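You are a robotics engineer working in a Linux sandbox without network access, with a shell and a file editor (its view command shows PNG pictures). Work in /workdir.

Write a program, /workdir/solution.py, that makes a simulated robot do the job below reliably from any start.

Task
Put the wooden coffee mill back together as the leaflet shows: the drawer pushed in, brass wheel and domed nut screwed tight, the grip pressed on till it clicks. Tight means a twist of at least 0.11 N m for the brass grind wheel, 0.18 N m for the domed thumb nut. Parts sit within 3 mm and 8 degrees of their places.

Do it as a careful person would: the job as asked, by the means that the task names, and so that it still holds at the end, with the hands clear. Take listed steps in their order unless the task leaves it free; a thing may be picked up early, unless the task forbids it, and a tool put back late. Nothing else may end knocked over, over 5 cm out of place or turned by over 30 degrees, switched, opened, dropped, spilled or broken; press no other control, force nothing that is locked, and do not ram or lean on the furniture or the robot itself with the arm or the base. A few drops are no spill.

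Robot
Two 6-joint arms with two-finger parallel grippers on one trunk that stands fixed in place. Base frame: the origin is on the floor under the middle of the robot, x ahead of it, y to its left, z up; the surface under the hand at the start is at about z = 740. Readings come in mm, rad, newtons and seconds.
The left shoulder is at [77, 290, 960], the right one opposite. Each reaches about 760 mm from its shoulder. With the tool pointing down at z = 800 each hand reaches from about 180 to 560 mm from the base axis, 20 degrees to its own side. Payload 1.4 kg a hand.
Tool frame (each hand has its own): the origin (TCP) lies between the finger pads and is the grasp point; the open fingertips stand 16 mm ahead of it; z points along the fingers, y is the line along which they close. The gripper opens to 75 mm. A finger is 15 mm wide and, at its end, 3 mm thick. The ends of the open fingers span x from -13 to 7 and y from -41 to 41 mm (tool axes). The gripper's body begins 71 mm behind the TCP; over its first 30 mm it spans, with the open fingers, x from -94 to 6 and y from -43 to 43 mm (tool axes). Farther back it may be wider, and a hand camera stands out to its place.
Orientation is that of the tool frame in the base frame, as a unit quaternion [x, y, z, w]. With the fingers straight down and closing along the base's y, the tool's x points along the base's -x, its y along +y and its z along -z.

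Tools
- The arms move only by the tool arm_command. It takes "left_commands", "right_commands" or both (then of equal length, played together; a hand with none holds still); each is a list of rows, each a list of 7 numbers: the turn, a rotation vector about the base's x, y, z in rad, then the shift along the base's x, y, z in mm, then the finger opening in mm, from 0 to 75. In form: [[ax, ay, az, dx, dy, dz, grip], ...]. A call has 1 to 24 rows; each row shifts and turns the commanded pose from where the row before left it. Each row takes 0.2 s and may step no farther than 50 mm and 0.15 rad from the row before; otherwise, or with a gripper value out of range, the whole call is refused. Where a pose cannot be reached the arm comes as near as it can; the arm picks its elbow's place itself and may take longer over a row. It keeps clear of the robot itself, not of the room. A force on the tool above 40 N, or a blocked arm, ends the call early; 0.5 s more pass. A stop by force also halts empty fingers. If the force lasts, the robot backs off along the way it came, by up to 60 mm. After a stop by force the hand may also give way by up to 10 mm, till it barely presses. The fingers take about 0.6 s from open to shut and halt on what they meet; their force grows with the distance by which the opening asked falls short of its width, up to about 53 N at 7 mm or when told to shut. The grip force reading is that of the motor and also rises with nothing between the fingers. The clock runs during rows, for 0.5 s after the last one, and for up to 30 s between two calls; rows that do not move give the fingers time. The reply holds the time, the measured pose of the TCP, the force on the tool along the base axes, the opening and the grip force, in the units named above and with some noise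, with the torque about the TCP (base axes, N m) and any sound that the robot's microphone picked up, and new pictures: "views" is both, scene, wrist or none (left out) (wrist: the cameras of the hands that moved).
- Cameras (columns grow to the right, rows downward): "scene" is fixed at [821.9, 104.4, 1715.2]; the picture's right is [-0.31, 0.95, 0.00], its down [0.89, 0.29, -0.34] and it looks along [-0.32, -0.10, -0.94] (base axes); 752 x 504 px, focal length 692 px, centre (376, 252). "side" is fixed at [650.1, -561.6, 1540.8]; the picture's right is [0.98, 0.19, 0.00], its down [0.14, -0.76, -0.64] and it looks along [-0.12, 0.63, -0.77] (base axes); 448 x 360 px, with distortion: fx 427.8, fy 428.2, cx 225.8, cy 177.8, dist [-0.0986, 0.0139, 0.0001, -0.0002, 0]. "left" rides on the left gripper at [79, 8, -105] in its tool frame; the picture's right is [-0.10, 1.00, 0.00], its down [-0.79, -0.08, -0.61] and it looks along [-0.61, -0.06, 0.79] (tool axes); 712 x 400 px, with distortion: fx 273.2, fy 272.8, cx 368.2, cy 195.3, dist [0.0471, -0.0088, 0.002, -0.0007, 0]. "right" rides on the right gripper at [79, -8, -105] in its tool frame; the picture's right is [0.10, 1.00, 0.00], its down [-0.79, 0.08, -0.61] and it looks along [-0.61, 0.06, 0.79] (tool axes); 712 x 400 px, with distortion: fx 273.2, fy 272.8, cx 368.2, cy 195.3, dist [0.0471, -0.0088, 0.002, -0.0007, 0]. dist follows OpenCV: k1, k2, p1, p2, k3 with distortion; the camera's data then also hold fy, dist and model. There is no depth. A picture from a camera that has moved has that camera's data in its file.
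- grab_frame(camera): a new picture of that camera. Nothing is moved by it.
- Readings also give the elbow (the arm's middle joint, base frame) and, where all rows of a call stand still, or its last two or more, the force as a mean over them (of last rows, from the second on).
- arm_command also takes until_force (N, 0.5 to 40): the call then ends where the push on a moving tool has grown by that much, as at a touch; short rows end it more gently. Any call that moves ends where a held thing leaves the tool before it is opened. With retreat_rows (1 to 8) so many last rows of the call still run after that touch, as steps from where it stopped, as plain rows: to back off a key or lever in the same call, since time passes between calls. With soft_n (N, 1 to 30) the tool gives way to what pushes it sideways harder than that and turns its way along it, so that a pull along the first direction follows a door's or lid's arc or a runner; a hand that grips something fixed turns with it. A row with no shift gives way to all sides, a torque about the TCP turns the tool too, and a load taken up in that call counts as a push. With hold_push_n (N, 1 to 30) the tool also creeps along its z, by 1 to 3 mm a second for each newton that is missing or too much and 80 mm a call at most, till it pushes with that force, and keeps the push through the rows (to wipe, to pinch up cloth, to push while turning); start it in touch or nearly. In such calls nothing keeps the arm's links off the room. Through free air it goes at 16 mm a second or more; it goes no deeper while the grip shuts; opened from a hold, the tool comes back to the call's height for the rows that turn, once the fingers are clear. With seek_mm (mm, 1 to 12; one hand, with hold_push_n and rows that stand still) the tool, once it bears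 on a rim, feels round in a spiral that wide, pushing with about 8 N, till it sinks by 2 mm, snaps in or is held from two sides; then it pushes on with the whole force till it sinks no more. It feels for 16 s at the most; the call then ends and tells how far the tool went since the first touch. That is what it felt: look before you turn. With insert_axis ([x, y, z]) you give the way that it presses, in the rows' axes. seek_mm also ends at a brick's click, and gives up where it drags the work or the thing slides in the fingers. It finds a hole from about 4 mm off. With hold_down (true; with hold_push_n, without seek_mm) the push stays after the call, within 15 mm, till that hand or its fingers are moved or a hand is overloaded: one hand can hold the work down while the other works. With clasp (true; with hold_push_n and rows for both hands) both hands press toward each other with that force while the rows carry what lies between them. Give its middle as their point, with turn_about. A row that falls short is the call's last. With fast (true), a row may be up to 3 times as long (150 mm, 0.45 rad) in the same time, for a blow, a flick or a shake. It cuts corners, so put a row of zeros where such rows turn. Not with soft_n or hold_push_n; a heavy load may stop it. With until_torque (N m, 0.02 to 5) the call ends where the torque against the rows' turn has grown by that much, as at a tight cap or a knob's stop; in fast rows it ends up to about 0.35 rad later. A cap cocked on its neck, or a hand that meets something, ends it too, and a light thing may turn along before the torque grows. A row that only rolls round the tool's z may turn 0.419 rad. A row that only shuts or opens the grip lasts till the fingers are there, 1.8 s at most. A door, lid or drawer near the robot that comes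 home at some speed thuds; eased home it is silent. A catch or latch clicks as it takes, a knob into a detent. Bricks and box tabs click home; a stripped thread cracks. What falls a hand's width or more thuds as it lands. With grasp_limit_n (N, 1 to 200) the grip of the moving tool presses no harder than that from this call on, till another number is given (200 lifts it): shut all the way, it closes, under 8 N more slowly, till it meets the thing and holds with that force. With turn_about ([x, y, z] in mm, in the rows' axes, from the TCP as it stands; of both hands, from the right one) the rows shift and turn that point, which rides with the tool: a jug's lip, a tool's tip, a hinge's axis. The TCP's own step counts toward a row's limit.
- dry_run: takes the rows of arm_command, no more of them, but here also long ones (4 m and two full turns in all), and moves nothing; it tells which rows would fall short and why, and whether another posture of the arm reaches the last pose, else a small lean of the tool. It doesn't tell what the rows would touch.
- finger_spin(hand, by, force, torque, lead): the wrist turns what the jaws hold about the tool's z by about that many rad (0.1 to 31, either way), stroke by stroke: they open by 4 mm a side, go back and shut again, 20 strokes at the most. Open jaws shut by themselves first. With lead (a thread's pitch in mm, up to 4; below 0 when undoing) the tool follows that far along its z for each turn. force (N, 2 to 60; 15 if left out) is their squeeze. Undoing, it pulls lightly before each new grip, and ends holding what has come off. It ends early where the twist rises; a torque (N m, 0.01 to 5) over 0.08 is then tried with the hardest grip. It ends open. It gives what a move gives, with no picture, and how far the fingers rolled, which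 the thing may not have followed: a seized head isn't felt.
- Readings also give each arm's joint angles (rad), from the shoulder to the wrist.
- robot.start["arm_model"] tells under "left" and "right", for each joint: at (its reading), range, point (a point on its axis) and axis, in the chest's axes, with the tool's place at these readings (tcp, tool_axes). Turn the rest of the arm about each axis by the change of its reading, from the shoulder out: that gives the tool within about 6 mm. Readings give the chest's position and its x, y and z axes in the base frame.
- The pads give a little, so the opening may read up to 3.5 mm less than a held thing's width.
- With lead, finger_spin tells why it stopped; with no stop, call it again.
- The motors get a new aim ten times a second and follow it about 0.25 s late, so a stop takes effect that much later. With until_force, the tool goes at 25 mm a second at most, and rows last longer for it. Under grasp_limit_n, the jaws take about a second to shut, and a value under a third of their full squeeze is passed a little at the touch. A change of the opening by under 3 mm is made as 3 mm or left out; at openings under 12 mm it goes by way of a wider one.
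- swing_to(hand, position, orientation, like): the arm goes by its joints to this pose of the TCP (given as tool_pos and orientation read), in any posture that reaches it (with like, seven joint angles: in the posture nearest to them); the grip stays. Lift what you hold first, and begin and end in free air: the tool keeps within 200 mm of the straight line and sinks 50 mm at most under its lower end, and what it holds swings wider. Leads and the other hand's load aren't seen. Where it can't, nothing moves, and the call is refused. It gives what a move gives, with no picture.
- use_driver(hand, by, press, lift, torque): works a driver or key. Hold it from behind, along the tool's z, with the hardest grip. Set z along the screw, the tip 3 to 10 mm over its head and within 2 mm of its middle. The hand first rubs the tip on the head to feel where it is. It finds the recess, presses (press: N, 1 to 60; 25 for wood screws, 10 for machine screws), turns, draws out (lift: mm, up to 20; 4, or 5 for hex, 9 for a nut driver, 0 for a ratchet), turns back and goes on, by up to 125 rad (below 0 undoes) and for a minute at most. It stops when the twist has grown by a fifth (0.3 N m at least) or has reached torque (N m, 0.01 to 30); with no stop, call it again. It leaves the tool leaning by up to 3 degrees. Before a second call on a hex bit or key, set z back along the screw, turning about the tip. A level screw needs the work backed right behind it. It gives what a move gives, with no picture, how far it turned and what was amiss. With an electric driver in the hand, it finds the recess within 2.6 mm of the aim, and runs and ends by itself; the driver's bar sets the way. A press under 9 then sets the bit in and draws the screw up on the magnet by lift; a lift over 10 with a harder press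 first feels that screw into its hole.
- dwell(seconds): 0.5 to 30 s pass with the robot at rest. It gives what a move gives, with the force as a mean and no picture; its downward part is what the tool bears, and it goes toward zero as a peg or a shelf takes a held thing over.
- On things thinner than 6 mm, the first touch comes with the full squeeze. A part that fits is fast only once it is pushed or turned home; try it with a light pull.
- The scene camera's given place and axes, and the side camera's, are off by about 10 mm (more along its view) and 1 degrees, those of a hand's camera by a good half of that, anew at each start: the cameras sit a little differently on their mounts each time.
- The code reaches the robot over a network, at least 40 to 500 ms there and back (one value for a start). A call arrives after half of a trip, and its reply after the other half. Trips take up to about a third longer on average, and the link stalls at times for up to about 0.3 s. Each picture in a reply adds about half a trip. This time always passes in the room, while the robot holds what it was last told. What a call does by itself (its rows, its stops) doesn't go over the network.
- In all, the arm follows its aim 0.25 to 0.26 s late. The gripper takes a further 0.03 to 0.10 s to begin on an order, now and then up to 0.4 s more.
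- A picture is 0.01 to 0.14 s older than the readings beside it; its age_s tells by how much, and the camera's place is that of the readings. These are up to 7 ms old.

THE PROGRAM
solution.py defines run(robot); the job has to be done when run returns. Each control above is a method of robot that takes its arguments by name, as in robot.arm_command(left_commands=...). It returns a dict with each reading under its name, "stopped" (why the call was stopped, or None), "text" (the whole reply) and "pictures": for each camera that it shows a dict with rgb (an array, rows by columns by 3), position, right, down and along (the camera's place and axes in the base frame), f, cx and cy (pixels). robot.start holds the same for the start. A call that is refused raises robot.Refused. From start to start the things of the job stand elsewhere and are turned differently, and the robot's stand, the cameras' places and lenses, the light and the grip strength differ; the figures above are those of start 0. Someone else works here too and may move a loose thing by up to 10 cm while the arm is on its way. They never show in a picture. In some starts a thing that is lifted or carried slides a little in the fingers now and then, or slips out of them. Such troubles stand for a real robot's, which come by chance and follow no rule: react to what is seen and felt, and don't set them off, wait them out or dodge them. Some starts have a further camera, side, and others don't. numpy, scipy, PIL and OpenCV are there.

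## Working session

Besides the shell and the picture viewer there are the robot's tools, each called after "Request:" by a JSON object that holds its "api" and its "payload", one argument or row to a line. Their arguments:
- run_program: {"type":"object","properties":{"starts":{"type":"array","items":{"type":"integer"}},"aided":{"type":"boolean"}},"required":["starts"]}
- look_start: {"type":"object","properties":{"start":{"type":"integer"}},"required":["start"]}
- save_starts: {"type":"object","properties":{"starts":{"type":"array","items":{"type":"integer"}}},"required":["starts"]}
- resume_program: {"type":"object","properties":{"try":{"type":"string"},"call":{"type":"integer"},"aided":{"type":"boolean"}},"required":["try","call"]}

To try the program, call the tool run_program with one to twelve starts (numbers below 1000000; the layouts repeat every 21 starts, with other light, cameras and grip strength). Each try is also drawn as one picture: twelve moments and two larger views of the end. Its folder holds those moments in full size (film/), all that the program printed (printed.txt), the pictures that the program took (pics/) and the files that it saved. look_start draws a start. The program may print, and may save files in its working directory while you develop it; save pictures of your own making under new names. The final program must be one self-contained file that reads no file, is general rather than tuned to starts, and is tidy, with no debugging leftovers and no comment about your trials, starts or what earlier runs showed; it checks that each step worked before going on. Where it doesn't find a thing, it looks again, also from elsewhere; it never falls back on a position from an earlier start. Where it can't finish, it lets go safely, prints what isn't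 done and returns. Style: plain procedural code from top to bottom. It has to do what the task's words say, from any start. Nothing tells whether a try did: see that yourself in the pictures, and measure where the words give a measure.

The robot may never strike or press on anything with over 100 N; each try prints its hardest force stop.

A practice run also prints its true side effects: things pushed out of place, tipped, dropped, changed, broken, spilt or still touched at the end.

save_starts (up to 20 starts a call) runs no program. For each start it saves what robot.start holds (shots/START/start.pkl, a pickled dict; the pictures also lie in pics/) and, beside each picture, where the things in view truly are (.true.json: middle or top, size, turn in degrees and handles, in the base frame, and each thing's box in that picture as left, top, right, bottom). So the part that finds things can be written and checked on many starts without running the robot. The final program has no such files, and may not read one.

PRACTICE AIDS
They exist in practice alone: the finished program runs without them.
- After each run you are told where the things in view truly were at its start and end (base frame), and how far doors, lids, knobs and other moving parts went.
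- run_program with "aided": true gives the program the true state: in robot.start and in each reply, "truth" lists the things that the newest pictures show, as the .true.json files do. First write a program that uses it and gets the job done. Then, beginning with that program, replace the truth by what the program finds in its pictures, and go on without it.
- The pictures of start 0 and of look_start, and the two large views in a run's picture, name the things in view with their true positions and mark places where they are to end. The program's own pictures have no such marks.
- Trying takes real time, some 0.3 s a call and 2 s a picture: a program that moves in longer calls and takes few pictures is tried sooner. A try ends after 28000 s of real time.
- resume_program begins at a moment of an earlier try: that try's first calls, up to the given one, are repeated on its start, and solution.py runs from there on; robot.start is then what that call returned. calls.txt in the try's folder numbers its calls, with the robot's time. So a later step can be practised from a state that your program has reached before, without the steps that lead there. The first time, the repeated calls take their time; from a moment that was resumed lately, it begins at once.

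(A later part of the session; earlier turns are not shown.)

View /workdir/v/a.png

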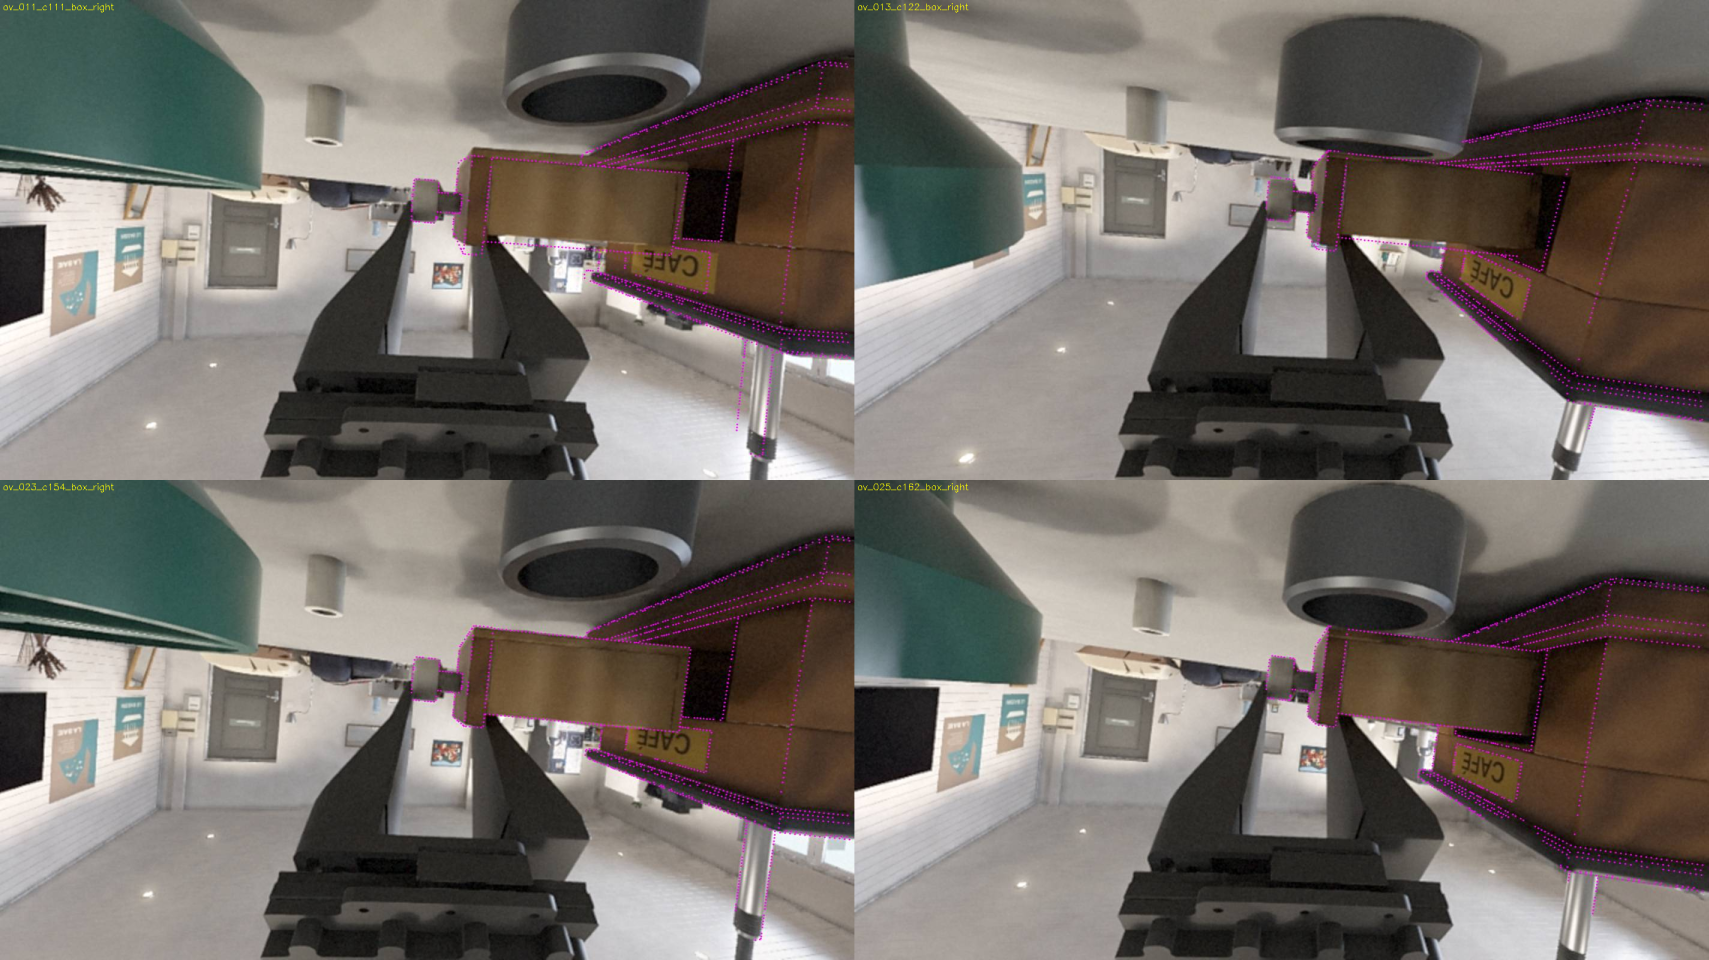

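```bash
cd /workdir/dev; wc -l p/*.py; ls ../runs | tail -15
```

```text
    44 p/0_head.py
   156 p/1_kin.py
   168 p/2_mesh.py
   239 p/3_vision.py
   126 p/4_calib.py
   254 p/5_motion.py
   379 p/6_handle.py
   147 p/7_find.py
   123 p/8_survey.py
   460 p/9_act.py
    99 p/A_job.py
  2195 total
049_start2
049_start4
049_start7
050_start18
052_start18
053_start21
053_start22
053_start24
053_start26
053_start27
053_start29
053_start30
053_start31
053_start34
053_start39
```

```bash
cd /workdir/dev; cat p/0_head.py p/9_act.py
```

```text
"""Puts the wooden coffee mill together with two arms."""
import cv2
import numpy as np
from scipy import linalg, sparse
from scipy.sparse.csgraph import connected_components
from scipy.spatial.distance import cdist
from scipy.spatial.transform import Rotation

# Lengths are in mm, angles in rad, forces in N.
UP = np.array([0.0, 0.0, 1.0])
DEGREE = np.pi / 180
TABLE = 740.0
SIDE = {"left": 1.0, "right": -1.0}
OTHER = {"left": "right", "right": "left"}

ARM_ROOT = np.array([60.0, 300.0, 960.0])
UPPER_ARM, FOREARM, TOOL_AHEAD, TOOL_ASIDE = 264.0, np.hypot(245, 60), 166.3, 44.0
JOINT_LOW = np.array([-1.2, -1.5, 0.48, -1.45, -1.45, -1.98])
JOINT_HIGH = np.array([1.2, 2.0, 3.0, 1.45, 1.45, 1.98])
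STIFFNESS = np.array([80.0, 80.0, 80.0, 10.0, 10.0, 10.0])  # N m per rad
ROW_GRAIN = np.repeat([10.0, 1e4], 3)
FRICTION = np.array([0.15, 0.25, 0.3, 0.22, 0.25, 0.22]) * DEGREE

# What an arm's readings leave out: where each kind of error lies in the vector, its usual value and its spread.
OFFSET, SAG, PLAY, MOUNT, BASE = (slice(k, k + 6) for k in range(0, 30, 6))
USUAL_ERRORS = np.r_[np.zeros(6), np.array([0, 0.045, 0.035, 0.32, 0.37, 0]) * DEGREE,
                     -0.37, -0.04, -0.04, -0.03, -0.12, -0.14, np.zeros(6), 0, 0, 0, 0, -0.9 * DEGREE, 0]
ERROR_SPREAD = np.r_[np.array([1, 1, 1, 4, 2.5, 3]) * DEGREE, np.array([1e-3, 0.012, 0.02, 0.06, 0.1, 1e-3]) * DEGREE,
                     0.1, 0.03, 0.03, 0.03, 0.03, 0.05, 7, 4, 7, np.full(3, 0.4 * DEGREE),
                     12, 4, 6, np.array([0.2, 0.2, 0.01]) * DEGREE]
EDGE_NOISE = 0.7
POSE_SLACK = np.r_[0.35, 0.6, 0.35, np.full(3, 0.07 * DEGREE)]
SCENE_SLACK = np.r_[15, 15, 25, np.full(3, 1.2 * DEGREE)]

ARM = {}       # per hand: calibration, last command and what it holds
WORLD = {}     # per thing: its pose in the room
MOUNTED = []   # the things that ride on the mill
LINK = {}      # the robot and its newest readings


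class Trouble(Exception):
    """A step of the job that could not be done."""


# ---------------------------------------------------------------- taking and putting down

def refit(views, spreads, reaches=REACHES, least=LEAST_SHARE):
    """Updates the poses of some things from pictures, if enough of each outline is found; returns whether it was."""
    poses, quality, _ = fit(views, {name: WORLD[name] for name in spreads}, spreads, reaches)
    if min(share for share, _ in quality.values()) < least:
        return False
    for name, pose in poses.items():
        note_pose(name, pose)
    return True


def confirm(views, name):
    """Makes sure by pictures that a thing rests on the table, within a finger's width of where it should."""
    known = resting(name, WORLD[name])
    turns = np.zeros(1) if spins_freely(name, known) else np.arange(-21, 22, 3) * DEGREE
    searched, _ = best_place(views, name, swung(known, apply(known, middle_of(name)), turns), grid(10.5, 1.5))
    (stayed, (stayed_share, _)), (moved, (moved_share, _)) = (
        [result[name] for result in fit(views, {name: pose}, {name: NEARBY}, REACHES)[:2]] for pose in (known, searched))
    pose, share = (moved, moved_share) if moved_share > stayed_share + 0.12 else (stayed, stayed_share)
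    if share < (LEAST_SHARE if name == MILL else FAIR_SHARE if lean_of(known) > 0.3 else GOOD_SHARE):
        if name != MILL:
            forget(name)
        raise Trouble(f"the {name} is not where it was")
    note_seen(views, name, pose)


def look_at(hand, name):
    """Confirms a part below the hand, from higher up if something hides it."""
    views = [look(hand)]
    if len(seen_edges(views[0], name, WORLD[name], WORLD)) < 0.6 * len(seen_edges(views[0], name, WORLD[name], {})):
        low = tool_now(hand)
        glide(hand, shifted(low, 50 * UP), rest=2)
        views.append(look(hand))
        glide(hand, low)
    confirm(views, name)


def width_for(name, tool):
    return RIM_WIDTH if name == DRAWER and -tool[2, 2] < np.cos(STEEPEST) else WIDTH[name]


def shut_on(hand, name, width):
    send(hand, [], 0, rest=2, grasp_limit_n=200)
    if not max(width - 6, 3) < gap_of(hand) < width + 2:
        raise Trouble(f"the fingers have missed the {name}")


def take(hand, name, tool, width, back=UP):
    """Picks a part off the table, after a close look at it; the hand comes to it from some way back."""
    hold = np.linalg.inv(tool) @ WORLD[name]
    travel(hand, shifted(tool, 40 * back), opening=width + 14, rest=2)
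    look_at(hand, name)
    tool = WORLD[name] @ np.linalg.inv(hold)
    if room_for(hand, tool, hand_balls(width + 14), solids_but(name)) < -3.5:
        raise Trouble(f"the {name} cannot be taken that way")
    glide(hand, shifted(tool, 4 * back), 10)
    glide(hand, tool, 3)
    if not settle(hand, tool, 1.0, 1.0, 4) and np.linalg.norm(step_between(tool_now(hand), tool)[:3]) > 4:
        raise Trouble(f"the fingers do not get down to the {name}")
    shut_on(hand, name, width)
    ARM[hand].update(load=(name, np.linalg.inv(tool_now(hand)) @ WORLD[name]), held=gap_of(hand), origin=WORLD[name])
    glide(hand, shifted(tool, 40 * UP), 12)


def let_go(hand, away):
    """Opens the fingers and draws them away from what they held."""
    ARM[hand]["load"] = None
    send(hand, [], max(gap_of(hand), ARM[hand]["held"]) + 12)
    glide(hand, shifted(tool_now(hand), away), 14)


def put_down(hand, pose):
    """Puts the held part on the table."""
    name = ARM[hand]["load"][0]
    travel(hand, tool_for(hand, shifted(pose, 40 * UP)), 20)
    glide(hand, tool_for(hand, shifted(pose, 7 * UP)), 8)
    glide(hand, tool_for(hand, shifted(pose, -1.5 * UP)), 3)
    let_go(hand, 40 * (UP if name == DRAWER else -tool_now(hand)[:3, 2]))
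    look_at(hand, name)


def is_handy(name):
    """Whether a part stands so that it can be taken in the usual way and, once the drawer is in, be set on."""
    if DRAWER in MOUNTED:
        return can_take(name) and grasp_for_seat(name)[0] > 0
    return can_take(name, MILL, SPINDLE)


def clear_round(name):
    """Moves the nearest other part away from one that no hand can take."""
    middle = apply(WORLD[name], middle_of(name))
    gaps = {other: distance_to(solids_of(other, WORLD[other]), middle) for other in loose_things() if other != name}
    near = [other for other in sorted(gaps, key=gaps.get) if gaps[other] < 110 and is_handy(other)]
    if not near:
        raise Trouble(f"no hand can take the {name} as it lies")
    move_aside(near[0], np.r_[middle, 130][None])


def stand_up(name):
    """Brings a part that has fallen over, or lies out of reach, to stand at a handy place."""
    for _ in range(7):
        if is_handy(name):
            return
        move = plan_regrasp(name) or plan_fetch(name)
        if move:
            hand, tool, width, pose = move
            take(hand, name, tool, width, -tool[:3, 2])
            put_down(hand, pose)
            park(hand)
        else:
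            clear_round(name)
    raise Trouble(f"the {name} does not come to stand")


def move_aside(name, needed):
    stand_up(name)
    hand, tool, pose = free_spot(name, needed)
    take(hand, name, tool, width_for(name, tool))
    put_down(hand, pose)
    park(hand)


def mill_is_at(goal):
    move = step_between(WORLD[MILL], goal)
    return np.hypot(*move[:2]) < 6 and abs(move[5]) < 3 * DEGREE


def shift_mill(goal):
    """Takes the mill by its collar and slides it to a new pose, so gently that the drawer is not shaken out."""
    choices, flat, solids = [], PITCHES > 46 * DEGREE, solids_but(MILL, *MOUNTED)
    tools = np.array([grasp_pose(MILL, pose, HEADINGS[flat], PITCHES[flat]) for pose in (WORLD[MILL], goal)])
    for hand in SIDE:
        room = np.min([room_for(hand, shifted(tools, lift * UP), hand_balls(72), solids, False) for lift in (0, 30)], axis=(0, 1))
        bends = (link_joints(hand, tools)[..., 4:] ** 2).sum((0, 2))
        merit = np.minimum(room, 25) - 8 * bends + 75 * tools[0, :, 2, 0] - 1000 * (room < 3)
        choices.append((merit.max(), hand, tools[0, merit.argmax()]))
    merit, hand, tool = max(choices, key=lambda choice: choice[0])
    if merit < -500:
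        raise Trouble("no hand can slide the mill")
    hold = np.linalg.inv(tool) @ WORLD[MILL]
    travel(hand, shifted(tool, 25 * UP - 45 * level(heading_of(tool))), opening=75, rest=2)
    confirm([look(hand)], MILL)
    tool = WORLD[MILL] @ np.linalg.inv(hold)
    glide(hand, shifted(tool, 12 * UP))
    glide(hand, tool, 3)
    settle(hand, tool, 1.0, 0.8, 4)
    shut_on(hand, MILL, WIDTH[MILL])
    for _ in range(3):
        hold = np.linalg.inv(tool_now(hand)) @ WORLD[MILL]
        if mill_is_at(goal) or room_for(hand, goal @ np.linalg.inv(hold), hand_balls(72), solids) < 3:
            break
        move = step_between(WORLD[MILL], goal) * [1, 1, 0, 0, 0, 55]
        drag = move / np.linalg.norm(move) * [5, 5, 0, 0, 0, 0.33]
        follow(hand, between(tool_now(hand), goal @ np.linalg.inv(hold)), 1.5, push=drag + np.r_[4 * UP, 0, 0, 0])
        glide(hand, tool_now(hand), rest=2)
        note_pose(MILL, tool_now(hand) @ hold)
        confirm([look(hand)], MILL)
    glide(hand, shifted(tool_now(hand), 12 * UP), 5, opening=75)
    glide(hand, shifted(tool_now(hand), 18 * UP - 45 * level(heading_of(tool_now(hand)))), rest=2)
    confirm([look(hand)], MILL)
    park(hand)


# ---------------------------------------------------------------- the drawer

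def drawn_out():
    return (np.linalg.inv(WORLD[DRAWER]) @ drawer_pose(WORLD[MILL], 0))[1, 3]


def inspect_drawer():
    """Finds from the side and from above where the mill is, and the drawer in the fingers; returns whether it did."""
    views = [look("right"), {**look("scene"), "slack": SCENE_SLACK / 6}]
    if not refit(views, {MILL: NEARBY, DRAWER: IN_HAND}):
        return False
    ARM["right"]["load"] = DRAWER, np.linalg.inv(tool_now("right")) @ WORLD[DRAWER]
    return True


def insert_drawer():
    """Takes the drawer with the right hand, rests its back on the mill's foot and slides it half way in."""
    pitches = PITCHES[PITCHES[:, 0] < STEEPEST, 0]
    tools = np.array([grasp_pose(DRAWER, drawer_pose(WORLD[MILL], out, lift), 0, pitches) for out, lift in DRAWER_WAY])
    room = room_for("right", tools, hand_balls(WIDTH[DRAWER] + 12), solids_but(DRAWER), False).min(0)
    ease = np.minimum(ease_of("right", DRAWER, WORLD[DRAWER])[:len(pitches), 0], 100 + 3 * np.minimum(room, 12) - 1000 * (room < 0))
    if ease.max() < 0:
        raise Trouble("there is no room to put the drawer in")
    take("right", DRAWER, grasp_pose(DRAWER, WORLD[DRAWER], 0, pitches[ease.argmax()]), WIDTH[DRAWER])
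    travel("right", tool_for("right", drawer_pose(WORLD[MILL], 98, 35)), 20)
    for _ in range(4):
        glide("right", tool_for("right", drawer_pose(WORLD[MILL], 98, 12)), 6, rest=2)
        if not inspect_drawer():
            raise Trouble("the drawer and its slot are not seen")
        settle("right", tool_for("right", drawer_pose(WORLD[MILL], 91, 6)), 1.5, 2.0, 2)
        settle("right", tool_for("right", drawer_pose(WORLD[MILL], 89, 2)), 0.8, 1.2, 4)
        for out in (78, 62, 46):
            glide("right", tool_for("right", drawer_pose(WORLD[MILL], out, 2)), 4)
            if drawn_out() > out + 7:
                break
        if inspect_drawer() and drawn_out() < 54:
            let_go("right", 32 * UP)
            MOUNTED.append(DRAWER)
            return
        glide("right", tool_for("right", drawer_pose(WORLD[MILL], 96, 3)), 6)
    raise Trouble("the drawer does not go into its slot")


def measure_drawer(view, farthest):
    """Finds in a picture how far the drawer stands out of the mill."""
    confirm([view], MILL)
    drawer, _ = best_place([view], DRAWER, [drawer_pose(WORLD[MILL], 0)], np.arange(0, farthest, 0.5)[:, None] * -WORLD[MILL][:3, 1])
    level_spread = np.r_[2.5, 2.5, 0.1, 1e-3, 1e-3, 0.02]
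    poses = fit([view], {MILL: WORLD[MILL], DRAWER: drawer}, {MILL: level_spread, DRAWER: level_spread}, (4, 3, 2, 1.5, 1.2, 1))[0]
    WORLD[DRAWER] = drawer_pose(WORLD[MILL], (np.linalg.inv(poses[DRAWER]) @ drawer_pose(poses[MILL], 0))[1, 3])


def push_drawer_home():
    """Pushes the knob with the back of a finger till the drawer is flush."""
    for beyond in (8, 13, 18):
        room, tool = knob_push(WORLD[MILL], solids_but(DRAWER))
        if room < -3:
            raise Trouble("there is no room to push the drawer home")
        outward = -WORLD[MILL][:3, 1]
        start = shifted(tool, (drawn_out() + 9) * outward)
        travel("right", shifted(start, 30 * UP), opening=0, grasp_limit_n=10)
        glide("right", start, 6)
        settle("right", start, 1.5, 2.0, 3)
        glide("right", shifted(tool, -beyond * outward), 4)
        glide("right", shifted(tool, 14 * outward), 6)
        glide("right", shifted(tool, 14 * outward + 30 * UP), 10, rest=2)
        measure_drawer(look("right"), 55)
        if drawn_out() < FLUSH:
            return
    raise Trouble("the drawer does not go home")


# ---------------------------------------------------------------- setting parts on

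def both_views(hand):
    """Pictures of both hand cameras, in the frame of this hand."""
    return [look(hand), {**look(OTHER[hand]), "slack": 3 * POSE_SLACK}]


def likeliest_hold(views, name):
    """The pose of a held part that the pictures bear out best. The jaws keep it near their middle, but it may have slid along them."""
    known, ahead, choices = WORLD[name], upright(np.zeros(3), heading_of(views[0]["tool"])), []
    ways = known @ upright(np.zeros(3), np.arange(-6, 7, 3) * DEGREE) if name == CRANK else [known]
    cells = [apply(ahead, grid(1, 1, np.arange(-9, 5, 1.5)) + [along, aside, 0])
             for along in range(-9, 10, 3) for aside in (-1.5, 1.5)]
    starts = sorted((best_place(views, name, ways, cell) for cell in cells), key=lambda start: -start[1])
    for start in [known] + [pose for pose, _ in starts[:9]]:
        poses, quality, _ = fit(views, {MILL: WORLD[MILL], name: start}, {MILL: NEARBY, name: IN_HAND}, (3, 2, 1.5, 1.2))
        choices.append((quality[name][0] - 0.012 * np.linalg.norm(step_between(known, poses[name])[:3]), poses[name]))
    return max(choices, key=lambda choice: choice[0])[1]


def inspect_hold(hand):
    """Finds, with both hand cameras, how the held part sits in the fingers and where its seat is."""
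    name, views = ARM[hand]["load"][0], both_views(hand)
    if not refit(views, {MILL: NEARBY}):
        raise Trouble("the mill is not where it was")
    WORLD[name] = likeliest_hold(views, name)
    spreads = {MILL: NEARBY, name: IN_HAND}
    if height_of(name) > tip_for(name):
        spreads[axle_for(name)] = NEARBY * [1, 1, 0.3, 1, 1, 1]
    if not refit(views, spreads, (4, 3, 2, 1.5, 1.2, 1.2), FAIR_SHARE):
        raise Trouble(f"the {name} is not seen in the fingers")
    ARM[hand]["load"] = name, np.linalg.inv(tool_now(hand)) @ WORLD[name]


def feel_in(hand, name, turn, radius):
    """Moves a part that has caught on an edge round in a circle, with a light push."""
    tool, share = tool_for(hand, seat_pose(name, height_of(name) - 8, turn)), np.linspace(0, 1, 40)
    widths = radius * np.minimum(1, 5 * np.minimum(share, 1 - share))
    follow(hand, shifted(tool, widths[:, None] * level(3 * np.pi * share)), 2.5)


def lower(hand, name, turn):
    """Lets the held part down over the spindle or the pin, as far as it goes; returns whether it is set on."""
    tip, floor = tip_for(name), SET_ON[name]
    heights = np.r_[tip + 1.5, np.arange(tip - 6, floor, -10), floor - 2]
    for height in heights[heights < height_of(name)]:
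        glide(hand, tool_for(hand, seat_pose(name, height, turn)), 4)
        for radius in (2.5, 4, 5.5):
            if height_of(name) > height + 4.5:
                feel_in(hand, name, turn, radius)
        if height_of(name) > height + 4.5 or off_axis(name) > 4.5:
            return False
    return height_of(name) < floor + 3


def lift_off(hand, name, over):
    """Lifts the held part straight up, till it is over the tip of the spindle or the pin."""
    glide(hand, shifted(tool_now(hand), max(tip_for(name) + over - height_of(name), 1) * UP), 6)


def set_on(hand, name, turn):
    """Carries the held part to the mill and sets it on, with the other hand's camera watching."""
    tip = tip_for(name)
    travel(hand, tool_for(hand, seat_pose(name, tip + 28, turn)), 20)
    glide(hand, tool_for(hand, seat_pose(name, tip + 13, turn)), 6)
    watch(OTHER[hand], seat_pose(name, tip - 15)[:3, 3], tip - 15 - HOME[name], heading_of(tool_now(hand)))
    for _ in range(5):
        inspect_hold(hand)
        if off_axis(name) > 7:
            lift_off(hand, name, 8)
        if height_of(name) > tip + 1:
            settle(hand, tool_for(hand, seat_pose(name, tip + 7, turn)), 1.0, 2.0, 3)
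        if lower(hand, name, turn):
            return
        glide(hand, shifted(tool_now(hand), 9 * UP), 4)
    raise Trouble(f"the {name} does not go on")


def rise_from(hand, name):
    """Lets go of a part on the mill, lifts the fingers over the spindle and looks how the part sits."""
    let_go(hand, max(WORLD[MILL][2, 3] + 205 - apply(tool_now(hand), CORNER)[2], 28) * UP)
    find_seated(both_views(hand), name)


def find_seated(views, name, least=LEAST_SHARE):
    """Finds how high a part sits on the spindle or the pin, and how it is turned."""
    refit(views, {MILL: NEARBY})
    pose = seat_pose(name, HOME[name], turn_of(name))
    if name == CRANK:
        pose = best_turn(views, CRANK, pose if NUT in MOUNTED else pose @ CRANK_DROOP)
    WORLD[name] = best_place(views, name, [pose], np.arange(-2, tip_for(name) - HOME[name] + 3)[:, None] * UP)[0]
    if not refit(views, {MILL: NEARBY, name: np.r_[0.7, 0.7, 2, DEGREE, DEGREE, 3 * DEGREE]}, (4, 3, 2, 1.5, 1.2), least):
        forget(name)
        raise Trouble(f"the {name} is not seen on the mill")
    note_seen(views, name, WORLD[name])


def leave_on(hand, name, turn):
    """Lets go of a part that is set on; takes it again if it has caught on an edge or, not being round, points the wrong way."""
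    MOUNTED.append(name)
    for tries_left in (2, 1, 0):
        tool = tool_now(hand)
        rise_from(hand, name)
        miss, caught = wrapped(turn - turn_of(name)) * (name not in ROUND), height_of(name) > SET_ON[name] + CAUGHT
        if not tries_left or not caught and abs(miss) < 2.2 * DEGREE:
            return
        glide(hand, shifted(tool, 6 * UP), 10)
        glide(hand, tool, 3)
        shut_on(hand, name, WIDTH[name])
        ARM[hand]["load"] = name, np.linalg.inv(tool_now(hand)) @ WORLD[name]
        tool = swung(tool_now(hand), WORLD[SPINDLE][:3, 3], miss)
        glide(hand, tool, 3)
        settle(hand, tool, 2.0, 3.0, 2)
        if caught:
            lower(hand, name, turn_of(name))


def look_at_seat(name):
    """Looks from two sides whether a part is on the mill, and how it sits there."""
    for hand in SIDE:
        watch(hand, seat_pose(name, HOME[name] + 25)[:3, 3], 25, 45 * DEGREE * SIDE[hand])
    WORLD.setdefault(name, seat_pose(name, HOME[name]))
    if name not in MOUNTED:
        MOUNTED.append(name)
    find_seated(both_views("right"), name, 0.5)
    for hand in SIDE:
        park(hand)


# ---------------------------------------------------------------- screwing and pressing

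def stroke(name, headings, pitch):
    """Tool poses round a part on the spindle, from one heading in the room to another."""
    return grasp_pose(name, seat_pose(name, height_of(name) + 1), np.linspace(*headings, 30) - yaw_of(WORLD[MILL]), pitch)


def widest_stroke(name):
    """The hand that best turns a part on the spindle, its pitch and the two headings between which it does."""
    seat, choices = seat_pose(name, HOME[name] + 1), []
    for hand in SIDE:
        cramped = range_left(hand, link_joints(hand, grasp_pose(name, seat, HEADINGS, PITCHES))) < 0.15
        easy = ease_of(hand, name, seat, (0, 12, 45)) - 1000 * cramped
        for steps in range(8, 22):
            span = np.min([np.roll(easy, step, axis=1) for step in range(steps + 1)], axis=0) - 100 * abs(PITCHES - 0.6) + 4 * steps
            row, column = np.unravel_index(span.argmax(), span.shape)
            first = wrapped(HEADINGS[row, column] + yaw_of(WORLD[MILL]))
            choices.append((span.max(), hand, PITCHES[row, column], first, first - steps * HEADINGS[0, 1]))
    if max(choices)[0] < 0:
        raise Trouble(f"no hand has room to turn the {name}")
    return max(choices)[1:]


def twist(hand, name):
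    """Turns the gripped part slowly with the hardest grip; returns whether its twist stopped the hand."""
    shut_on(hand, name, WIDTH[name])
    aims = [swung(ARM[hand]["aim"], WORLD[SPINDLE][:3, 3], -step * DEGREE) for step in range(1, 21)]
    return "torque" in str(send(hand, aims, until_torque=TWIST[name]))


def start_thread(hand):
    """Gives the held part its first turn on the thread, with a light push."""
    park(OTHER[hand])
    turning = np.array([swung(tool_now(hand), WORLD[SPINDLE][:3, 3], angle) for angle in np.linspace(0, -65 * DEGREE, 20)])
    follow(hand, turning, push=np.r_[-2 * UP, 0, 0, 0])
    ARM[hand]["load"] = None


def screw_down(name):
    """Runs a part down its thread with a grip that slips, and tightens it till it has stopped the hand twice in a row."""
    hand, pitch, first, last = widest_stroke(name)
    park(OTHER[hand])
    travel(hand, shifted(stroke(name, (first, last), pitch)[15], 42 * UP), opening=WIDTH[name] + 12, rest=2)
    find_seated([look(hand)], name)
    glide(hand, stroke(name, (first, last), pitch)[15], 8)
    stops = 0
    for _ in range(50):
        follow(hand, stroke(name, (heading_of(tool_now(hand)), first), pitch), opening=WIDTH[name] + 12)
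        near = height_of(name) < HOME[name] + 1.5
        end = first - 20 * DEGREE if stops else last + 22 * DEGREE * near
        follow(hand, stroke(name, (first, end), pitch), opening=0, grasp_limit_n=9)
        if gap_of(hand) < WIDTH[name] - 6:
            raise Trouble(f"the fingers have slid off the {name}")
        stops = stops + 1 if near and twist(hand, name) else 0
        if stops == 2:
            break
        WORLD[name] = seat_pose(name, max(height_of(name) - THREAD_PITCH[name] * (first - end) / (2 * np.pi), HOME[name]))
    rise_from(hand, name)
    if stops < 2:
        raise Trouble(f"the {name} does not get tight")
    if name == NUT:
        find_seated(both_views(hand) + [look("scene")], CRANK, 0)


def press_grip():
    """Presses on the grip with shut fingers, harder and harder, till it clicks."""
    top = WORLD[GRIP][:3, 3] * [1, 1, 0] + (WORLD[MILL][2, 3] + HOME[GRIP] + GRIP_HEIGHT + 2) * UP
    tools, choices = tool_pose(top, HEADINGS, PITCHES - 15 * DEGREE) @ upright(-CORNER), []
    for hand in SIDE:
        links, pressing = link_joints(hand, tools), aims_for(hand, tools, np.r_[-30 * UP, 0, 0, 0])
        room = room_for(hand, tools, hand_balls(0), solids_but(GRIP), False)
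        left = np.minimum(range_left(hand, links), np.minimum(pressing - JOINT_LOW, JOINT_HIGH - pressing).min(-1))
        merit = np.minimum(room, 15) + 100 * np.minimum(left, 0.25) - 40 * PITCHES - 30 * links[..., 4] ** 2 - 1000 * (room < 3)
        choices.append((merit.max(), hand, tools[np.unravel_index(merit.argmax(), merit.shape)]))
    _, hand, tool = max(choices, key=lambda choice: choice[0])
    park(OTHER[hand])
    travel(hand, shifted(tool, 25 * UP), opening=0, grasp_limit_n=10)
    glide(hand, shifted(tool, 5 * UP), 5)
    settle(hand, shifted(tool, 4 * UP), 0.8, 1.5, 3)
    glide(hand, tool, 3)
    LINK["heard"] = ""
    for force in (4, 9, 13, 16, 18, 20, 22, 24, 0):
        if not (force and clicked()):
            aims = np.linspace(unchain(hand, ARM[hand]["aim"]), aims_for(hand, tool, np.r_[-force * UP, 0, 0, 0]), 12)
            send(hand, paced(hand, aims, 6 if force else 15), rest=2)
    glide(hand, shifted(tool, 25 * UP), rest=2)
    if not clicked():
        raise Trouble("the grip does not click")
    find_seated(both_views(hand), GRIP)


def clicked():
    return "snap" in LINK["heard"] or "click" in LINK["heard"]
```

```bash
cd /workdir/dev; cat p/5_motion.py p/A_job.py
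```

```text
# ---------------------------------------------------------------- keeping clear

def hand_balls(gap, load=None):
    """Balls (x, y, z, radius) in the tool's axes that cover the fingers and what they hold."""
    sections = ((-8, 1.2, 14), (-14, 2, 7), (-19, 2.6, -1), (-24, 3.5, -11), (-29, 5.5, -23), (-36, 8.5, -38), (-48, 11.5, -55))
    balls = [(x, side * (gap / 2 + thick), z, thick + 0.5)
             for side in (1, -1) for back, thick, z in sections for x in np.linspace(back, 6 - thick, 4)]
    if load is not None:
        name, hold = load
        points = SHAPES[name]["points"]
        points = points[np.unique(points // (EXTENT[name] / 4) @ [1, 99, 9999], return_index=True)[1]]
        balls += [(*point, 0.0) for point in apply(hold, points)]
    return np.array(balls)


def arm_balls(hand, links, balls):
    """Centres and radii of these balls on the tool, and of further ones that cover the arm, for each row of joints."""
    tool, (root, knee, bend, cuff, palm, under) = chain(hand, links)
    body = ([(x, 0, -72, 10) for x in (-20, -36, -52)] + [(x, y, -86, 17) for x in (-9, -44, -79) for y in (-31, 0, 31)]
            + [(-44, 0, z, 33) for z in (-110, -135, -160, -180)])
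    camera = ([(x, 6 * SIDE[hand], -124, 9) for x in (0, 20, 40, 60)] + [(83, 8 * SIDE[hand], -123, 14)]
              + [(x, y + 8 * SIDE[hand], z, 2) for x, z in ((99.5, -123), (87.5, -108)) for y in (-9, 9)])
    balls, tool = np.r_[balls, body, camera], tool @ ARM[hand]["fingers"]
    upper, fore = np.linspace(0.35, 1, 13)[:, None], np.linspace(0.15, 1, 11)[:, None]
    centres = np.concatenate([balls[:, :3] @ np.swapaxes(tool[:, :3, :3], 1, 2) + tool[:, None, :3, 3],
                              root[:, None] + upper * (knee - root)[:, None], bend[:, None] + fore * (cuff - bend)[:, None],
                              np.stack([(5 * root + knee) / 6, knee, cuff, palm - 55 * under, cuff - 45 * under], 1)], 1)
    return apply(ARM[hand]["base"], centres), np.r_[balls[:, 3], np.full(13, 30.5), np.full(11, 29), 40, 45, 42, 38, 30]


def solids_of(name, pose):
    return [(pose @ local, half, rounding) for local, half, rounding in SOLIDS[name]]


def solids_but(*names):
    """The solids of all things but these, and of the places that are not this job's."""
    return KEEP_OUT + [solid for name, pose in WORLD.items() if name not in names for solid in solids_of(name, pose)]


def distance_to(solids, points):
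    """How far each point lies outside of the nearest solid."""
    nearest = np.full(points.shape[:-1], np.inf)
    for pose, half, rounding in solids:
        x, y, z = np.moveaxis(abs((points - pose[:3, 3]) @ pose[:3, :3]) - half + [rounding, rounding, 0], -1, 0)
        flat = np.hypot(np.maximum(x, 0), np.maximum(y, 0)) + np.minimum(np.maximum(x, y), 0) - rounding
        nearest = np.minimum(nearest, np.hypot(np.maximum(flat, 0), np.maximum(z, 0)) + np.minimum(np.maximum(flat, z), 0))
    return nearest


def clearance(hand, links, balls, solids, both=True):
    """The least distance from the arm to the solids, the table and the other arm, for each row of joints.

    The fingers and their load may come down to the table.
    """
    centres, radii = arm_balls(hand, links, balls)
    room = np.minimum(distance_to(solids, centres), centres[..., 2] - TABLE + 8 * (np.arange(len(radii)) < len(balls))) - radii
    if both:
        other = OTHER[hand]
        others, other_radii = arm_balls(other, link_joints(other, tool_now(other))[None], hand_balls(gap_of(other))[1::4])
        apart = cdist(centres.reshape(-1, 3), others[0]) - other_radii
        room = np.minimum(room, apart.min(1).reshape(room.shape) - radii - 6)
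    return room.min(1)


def room_for(hand, tools, balls, solids, both=True):
    """The clearance at true tool poses, of any array shape; -100 where the arm does not reach."""
    links = link_joints(hand, tools.reshape(-1, 4, 4))
    left = range_left(hand, links)
    room, within = np.full(len(links), -100.0), np.where(left > 0)[0]
    for part in np.array_split(within, len(within) // 400 + 1):
        if len(part):
            room[part] = np.minimum(clearance(hand, links[part], balls, solids, both), 4 + 200 * left[part])
    return room.reshape(tools.shape[:-2])


def route(hand, goal, margin, gap):
    """Corners of a way in joint space from where the arm is to the goal's joints."""
    arm = ARM[hand]
    balls, solids = hand_balls(gap, arm["load"]), solids_but(*(arm["load"] or ())[:1])
    start = link_joints(hand, tool_now(hand))
    ends = np.array([start, goal])
    end_room = np.minimum(clearance(hand, ends, balls, solids), margin) - 1

    def passable(a, b):
        links = a + (b - a) * np.linspace(0, 1, int(abs(b - a).max() / 0.025) + 2)[:, None]
        needed = np.minimum((end_room + 50 * abs(links[:, None] - ends).max(2)).min(1), margin)
        return (clearance(hand, links, balls, solids) >= needed).all()

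    random = np.random.default_rng(0)
    trees, way = ([[start]], [[goal]]), [start, goal] if passable(start, goal) else None
    for turn in range(1500):
        if way:
            break
        near, far = trees[turn % 2], trees[1 - turn % 2]
        wander = 0.15 + turn / 600
        corner = near[random.integers(len(near))][-1] + wander * (random.normal(0, [0.5, 1, 1, 1, 0.6, 0.6]) - [0, 0.6, 0, 0, 0, 0])
        branch = min(near, key=lambda path: abs(path[-1] - corner).sum())
        if range_left(hand, corner) > 0 and clearance(hand, corner[None], balls, solids)[0] > margin and passable(branch[-1], corner):
            near.append(branch + [corner])
            for other in sorted(far, key=lambda path: abs(path[-1] - corner).sum())[:2]:
                if not way and passable(corner, other[-1]):
                    way = (near[-1] + other[::-1])[::1 - 2 * (turn % 2)]
    if not way:
        raise Trouble(f"the {hand} arm finds no free way")
    corners = way[:1]
    while len(way) > 1:
        way = way[next(k for k in range(len(way) - 1, 0, -1) if k == 1 or passable(way[0], way[k])):]
        corners.append(way[0])
    return corners


# ---------------------------------------------------------------- moving

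def read_pose(hand):
    reading = LINK["reading"]
    return pose_of(Rotation.from_quat(reading[hand + "_orientation"]).as_matrix(), reading[hand + "_tool_pos"])


def posture(hand):
    """The motors' angles, and by how much they trail their aim."""
    joints = unchain(hand, read_pose(hand))
    return joints, unchain(hand, ARM[hand]["aim"]) - joints


def tool_now(hand):
    return true_tool(hand, *posture(hand))


def gap_of(hand):
    return float(np.clip(LINK["reading"][hand + "_finger_gap"], 0, 75))


def send(hand, aims, opening=None, rest=1, **options):
    """Sets the fingers, plays a row of commanded poses and rests for some rows; returns why it was stopped, if it was."""
    arm, steps = ARM[hand], []
    if opening is not None:
        arm["opening"], steps = float(np.clip(opening, 0, 75)), [np.zeros(6)]
    for aim in aims:
        # The robot takes shifts in tenths of a millimetre.
        steps.append(np.rint(step_between(arm["aim"], aim) * ROW_GRAIN) / ROW_GRAIN)
        arm["aim"] = nudged(arm["aim"], steps[-1])
    # A stretched arm goes on swinging for a while.
    rest += 5 * (unchain(hand, arm["aim"])[2] < 0.85)
    rows = np.array([[*step[3:], *step[:3], arm["opening"]] for step in steps + [np.zeros(6)] * rest])
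    for part in np.array_split(rows, -(-len(rows) // 24)):
        LINK["reading"] = LINK["robot"].arm_command(**{hand + "_commands": part.tolist()}, **options)
        LINK["heard"] += str(LINK["reading"].get("heard", ""))
        stopped = LINK["reading"]["stopped"] or next((key for key in LINK["reading"] if "out of reach" in key), None)
        if stopped:
            arm["aim"] = read_pose(hand)
            break
    if arm["load"]:
        name, hold = arm["load"]
        WORLD[name] = tool_now(hand) @ hold
        if gap_of(hand) < arm["held"] - 4:
            arm["load"] = None
            forget(name)
            raise Trouble(f"the {name} slipped out of the fingers")
    return stopped


def paced(hand, aims, pace):
    """Picks poses along a fine row of joint angles: they ease in and out, and no step is much longer than pace (mm)."""
    poses = chain(hand, np.clip(aims, JOINT_LOW, JOINT_HIGH))[0]
    steps = step_between(poses[:-1], poses[1:])
    turns = np.maximum(np.linalg.norm(steps[:, 3:], axis=1), abs(np.diff(aims, axis=0)).max(1))
    length = np.r_[0, np.cumsum(np.maximum(np.linalg.norm(steps[:, :3], axis=1) / pace, turns / min(0.11, 0.02 * pace)) + 1e-9)]
    count = int(np.ceil(length[-1] + min(2.5, 2 * length[-1])))
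    speed = np.minimum(np.minimum(np.arange(1, count + 1), np.arange(count, 0, -1)), 3)
    at = np.interp(np.cumsum(speed) / speed.sum() * length[-1], length, np.arange(len(poses)))
    index = np.minimum(at.astype(int), len(steps) - 1)
    return nudged(poses[index], steps[index] * (at - index)[:, None])


def between(start, end, count=12):
    return nudged(start, np.linspace(0, 1, count)[:, None] * step_between(start, end))


def aims_for(hand, tools, push=None):
    """The motors' angles for true poses, led by what it takes to bear the load and to push (N, N m) at the tool."""
    arm = ARM[hand]
    motors = motor_joints(hand, link_joints(hand, tools))
    wrench = np.r_[0, 0, WEIGHT.get(arm["load"][0], 0) if arm["load"] else 0, 0, 0, 0] + (0 if push is None else push)
    return motors + (jacobian(hand, motors) @ wrench[..., None])[..., 0] / STIFFNESS


def follow(hand, tools, pace=20.0, push=None, **options):
    """Moves through a fine row of true poses, which begins where the tool is."""
    aims = aims_for(hand, tools, push)
    aims += FRICTION * np.clip(np.gradient(aims, axis=0) * len(aims) / (2 * FRICTION), -1, 1)
    aims += np.linspace(1, 0, len(aims))[:, None] * (unchain(hand, ARM[hand]["aim"]) - aims[0])
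    return send(hand, paced(hand, aims, pace), **options)


def glide(hand, tool, pace=15.0, **options):
    return follow(hand, between(tool_now(hand), tool), pace, **options)


def travel(hand, tool, pace=32.0, margin=14.0, **options):
    """Goes to a true pose by a free way."""
    corners = route(hand, link_joints(hand, tool), margin, options.get("opening", gap_of(hand)))
    for a, b in zip(corners, corners[1:]):
        if follow(hand, ARM[hand]["base"] @ chain(hand, np.linspace(a, b, 40))[0] @ ARM[hand]["fingers"], pace, **options):
            raise Trouble(f"the {hand} arm was stopped on its way")


def settle(hand, tool, flat=0.6, high=1.0, tries=8):
    """Leads the motors till the soft arm rests at a true pose; returns whether it got there."""
    gain, last = np.ones(6), np.zeros(6)
    for tried in range(tries + 1):
        now = tool_now(hand)
        miss = step_between(now, tool)
        if np.hypot(*miss[:2]) < flat and abs(miss[2]) < high and np.linalg.norm(miss[3:]) < 0.8 * DEGREE:
            return True
        if tried < tries:
            aim = unchain(hand, ARM[hand]["aim"])
            change = link_joints(hand, tool) - link_joints(hand, now)
            lead = aim - aims_for(hand, now)
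            loose = np.clip(FRICTION - lead * np.sign(change), 0, 2 * FRICTION) * np.clip(change / (0.5 * FRICTION), -1, 1)
            gain, last = np.where(change * last < 0, 0.65 * gain, np.minimum(1.2 * gain, 1)), change
            send(hand, paced(hand, np.linspace(aim, aim + gain * (change + 0.7 * loose), 6), 15))
    return False


def park(hand):
    rest = tool_pose([390, 400 * SIDE[hand], 1020], 0, 20 * DEGREE)
    if np.linalg.norm(step_between(tool_now(hand), rest)[:3]) > 30:
        travel(hand, rest)


def watching(hand, eyes, target, pitches, turns=0.0):
    """Tool poses that put the hand's camera at these places, facing a target."""
    sight = target - eyes
    tools = tool_pose(np.zeros(3), np.arctan2(sight[:, 1], sight[:, 0]) + turns, pitches)
    return shifted(tools, eyes - tools[:, :3, :3] @ eye_of(hand)[:3, 3])


def watch(hand, target, depth, across, slope=17 * DEGREE):
    """Brings the hand's camera to look at a point and at what is within some depth under it, about square to a heading."""
    random = np.random.default_rng(2)
    bearings, slopes = random.uniform(-np.pi, np.pi, 2000), slope + random.uniform(-12, 23, 2000) * DEGREE
    distances = random.uniform(190, 280, 2000)
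    eyes = target + distances[:, None] * (np.sin(slopes)[:, None] * UP - np.cos(slopes)[:, None] * level(bearings))
    tools = watching(hand, eyes, target, np.pi / 2 - slopes - random.uniform(18, 40, 2000) * DEGREE)
    room = room_for(hand, tools, hand_balls(75), solids_but())
    lowest = np.linalg.inv(tools @ eye_of(hand)) @ np.r_[target - depth * UP, 1]
    merit = (np.minimum(room, 45) - 1000 * (room < 20) - 60 * np.cos(bearings - across) ** 2 - 0.1 * distances
             - 20 * abs(slopes - slope) - 8 * (link_joints(hand, tools)[:, 4:] ** 2).sum(1)
             + 200 * np.minimum(lowest[:, 1] / lowest[:, 2] + 0.5, 0))
    if merit.max() < -500:
        raise Trouble(f"the {hand} hand finds no place to watch from")
    travel(hand, tools[merit.argmax()], opening=75, rest=2)


# ---------------------------------------------------------------- the job

def bring_mill_to(goal):
    if not mill_is_at(goal):
        shift_mill(goal)


def fit_drawer(first):
    """Makes room before the slot, puts the drawer in, pushes it home and brings the mill back near its first pose."""
    if DRAWER not in WORLD:
        raise Trouble("the drawer is not found")
    if DRAWER not in MOUNTED:
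        stand_up(DRAWER)
    for limit in (2.2, 3.0):
        if DRAWER not in MOUNTED or drawn_out() > FLUSH:
            goal, needed, in_the_way = plan_drawer()
            for name in in_the_way:
                move_aside(name, needed)
            bring_mill_to(goal)
            if DRAWER not in MOUNTED:
                insert_drawer()
            push_drawer_home()
            park("right")
        bring_mill_to(plan_rest(first))
        measure_drawer(look("scene"), 5)
        if drawn_out() < limit:
            return
    raise Trouble("the drawer slides out again")


def fit_part(name):
    """Sets a part on the mill, and screws or presses it home if it is of that kind."""
    if name == GRIP and PIN not in MOUNTED:
        WORLD[PIN] = WORLD[CRANK] @ upright(THROW)
        MOUNTED.append(PIN)
    if name in MOUNTED or name not in WORLD:
        look_at_seat(name)
    else:
        stand_up(name)
        _, hand, tool, turn = grasp_for_seat(name)
        take(hand, name, tool, WIDTH[name])
        turn += CRANK_LEAD * (name == CRANK)
        set_on(hand, name, turn)
        if name in TWIST:
            start_thread(hand)
        leave_on(hand, name, turn)
    if name in TWIST:
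        screw_down(name)
    if name == GRIP:
        press_grip()
    if height_of(name) > HOME[name] + CAUGHT:
        raise Trouble(f"the {name} has not gone down to its place")


def withdraw():
    """Puts back or lets go of whatever is held, and parks both arms."""
    for hand in sorted(SIDE, key=lambda hand: bool(ARM[hand]["load"])):
        if ARM[hand]["load"] and ARM[hand]["load"][0] not in MOUNTED:
            name = ARM[hand]["load"][0]
            if name != DRAWER and off_axis(name) < 25:
                lift_off(hand, name, 20)
            put_down(hand, ARM[hand]["origin"])
        elif ARM[hand]["opening"] == 0 and gap_of(hand) > 3:
            let_go(hand, 35 * UP)
        park(hand)


def attempt(step, *args):
    """Does a step of the job, and tries it again from a fresh look if it goes wrong."""
    for left in range(5, -1, -1):
        try:
            withdraw()
            review()
            return step(*args)
        except Trouble as trouble:
            if not left:
                raise
            print(f"Trying again, as {trouble}.")


def run(robot):
    begin(robot)
    to_do = list(PARTS)
    try:
        survey()
        first = WORLD[MILL]
        for name in PARTS:
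            if name == DRAWER:
                attempt(fit_drawer, first)
            else:
                attempt(fit_part, name)
            to_do.remove(name)
    except (Trouble, robot.Refused) as trouble:
        print(f"Stopped, as {trouble}. Not done: {', '.join(to_do)}.")
    for _ in range(3):
        try:
            return withdraw()
        except (Trouble, robot.Refused) as trouble:
            print(f"The hands are not clear yet, as {trouble}.")
```

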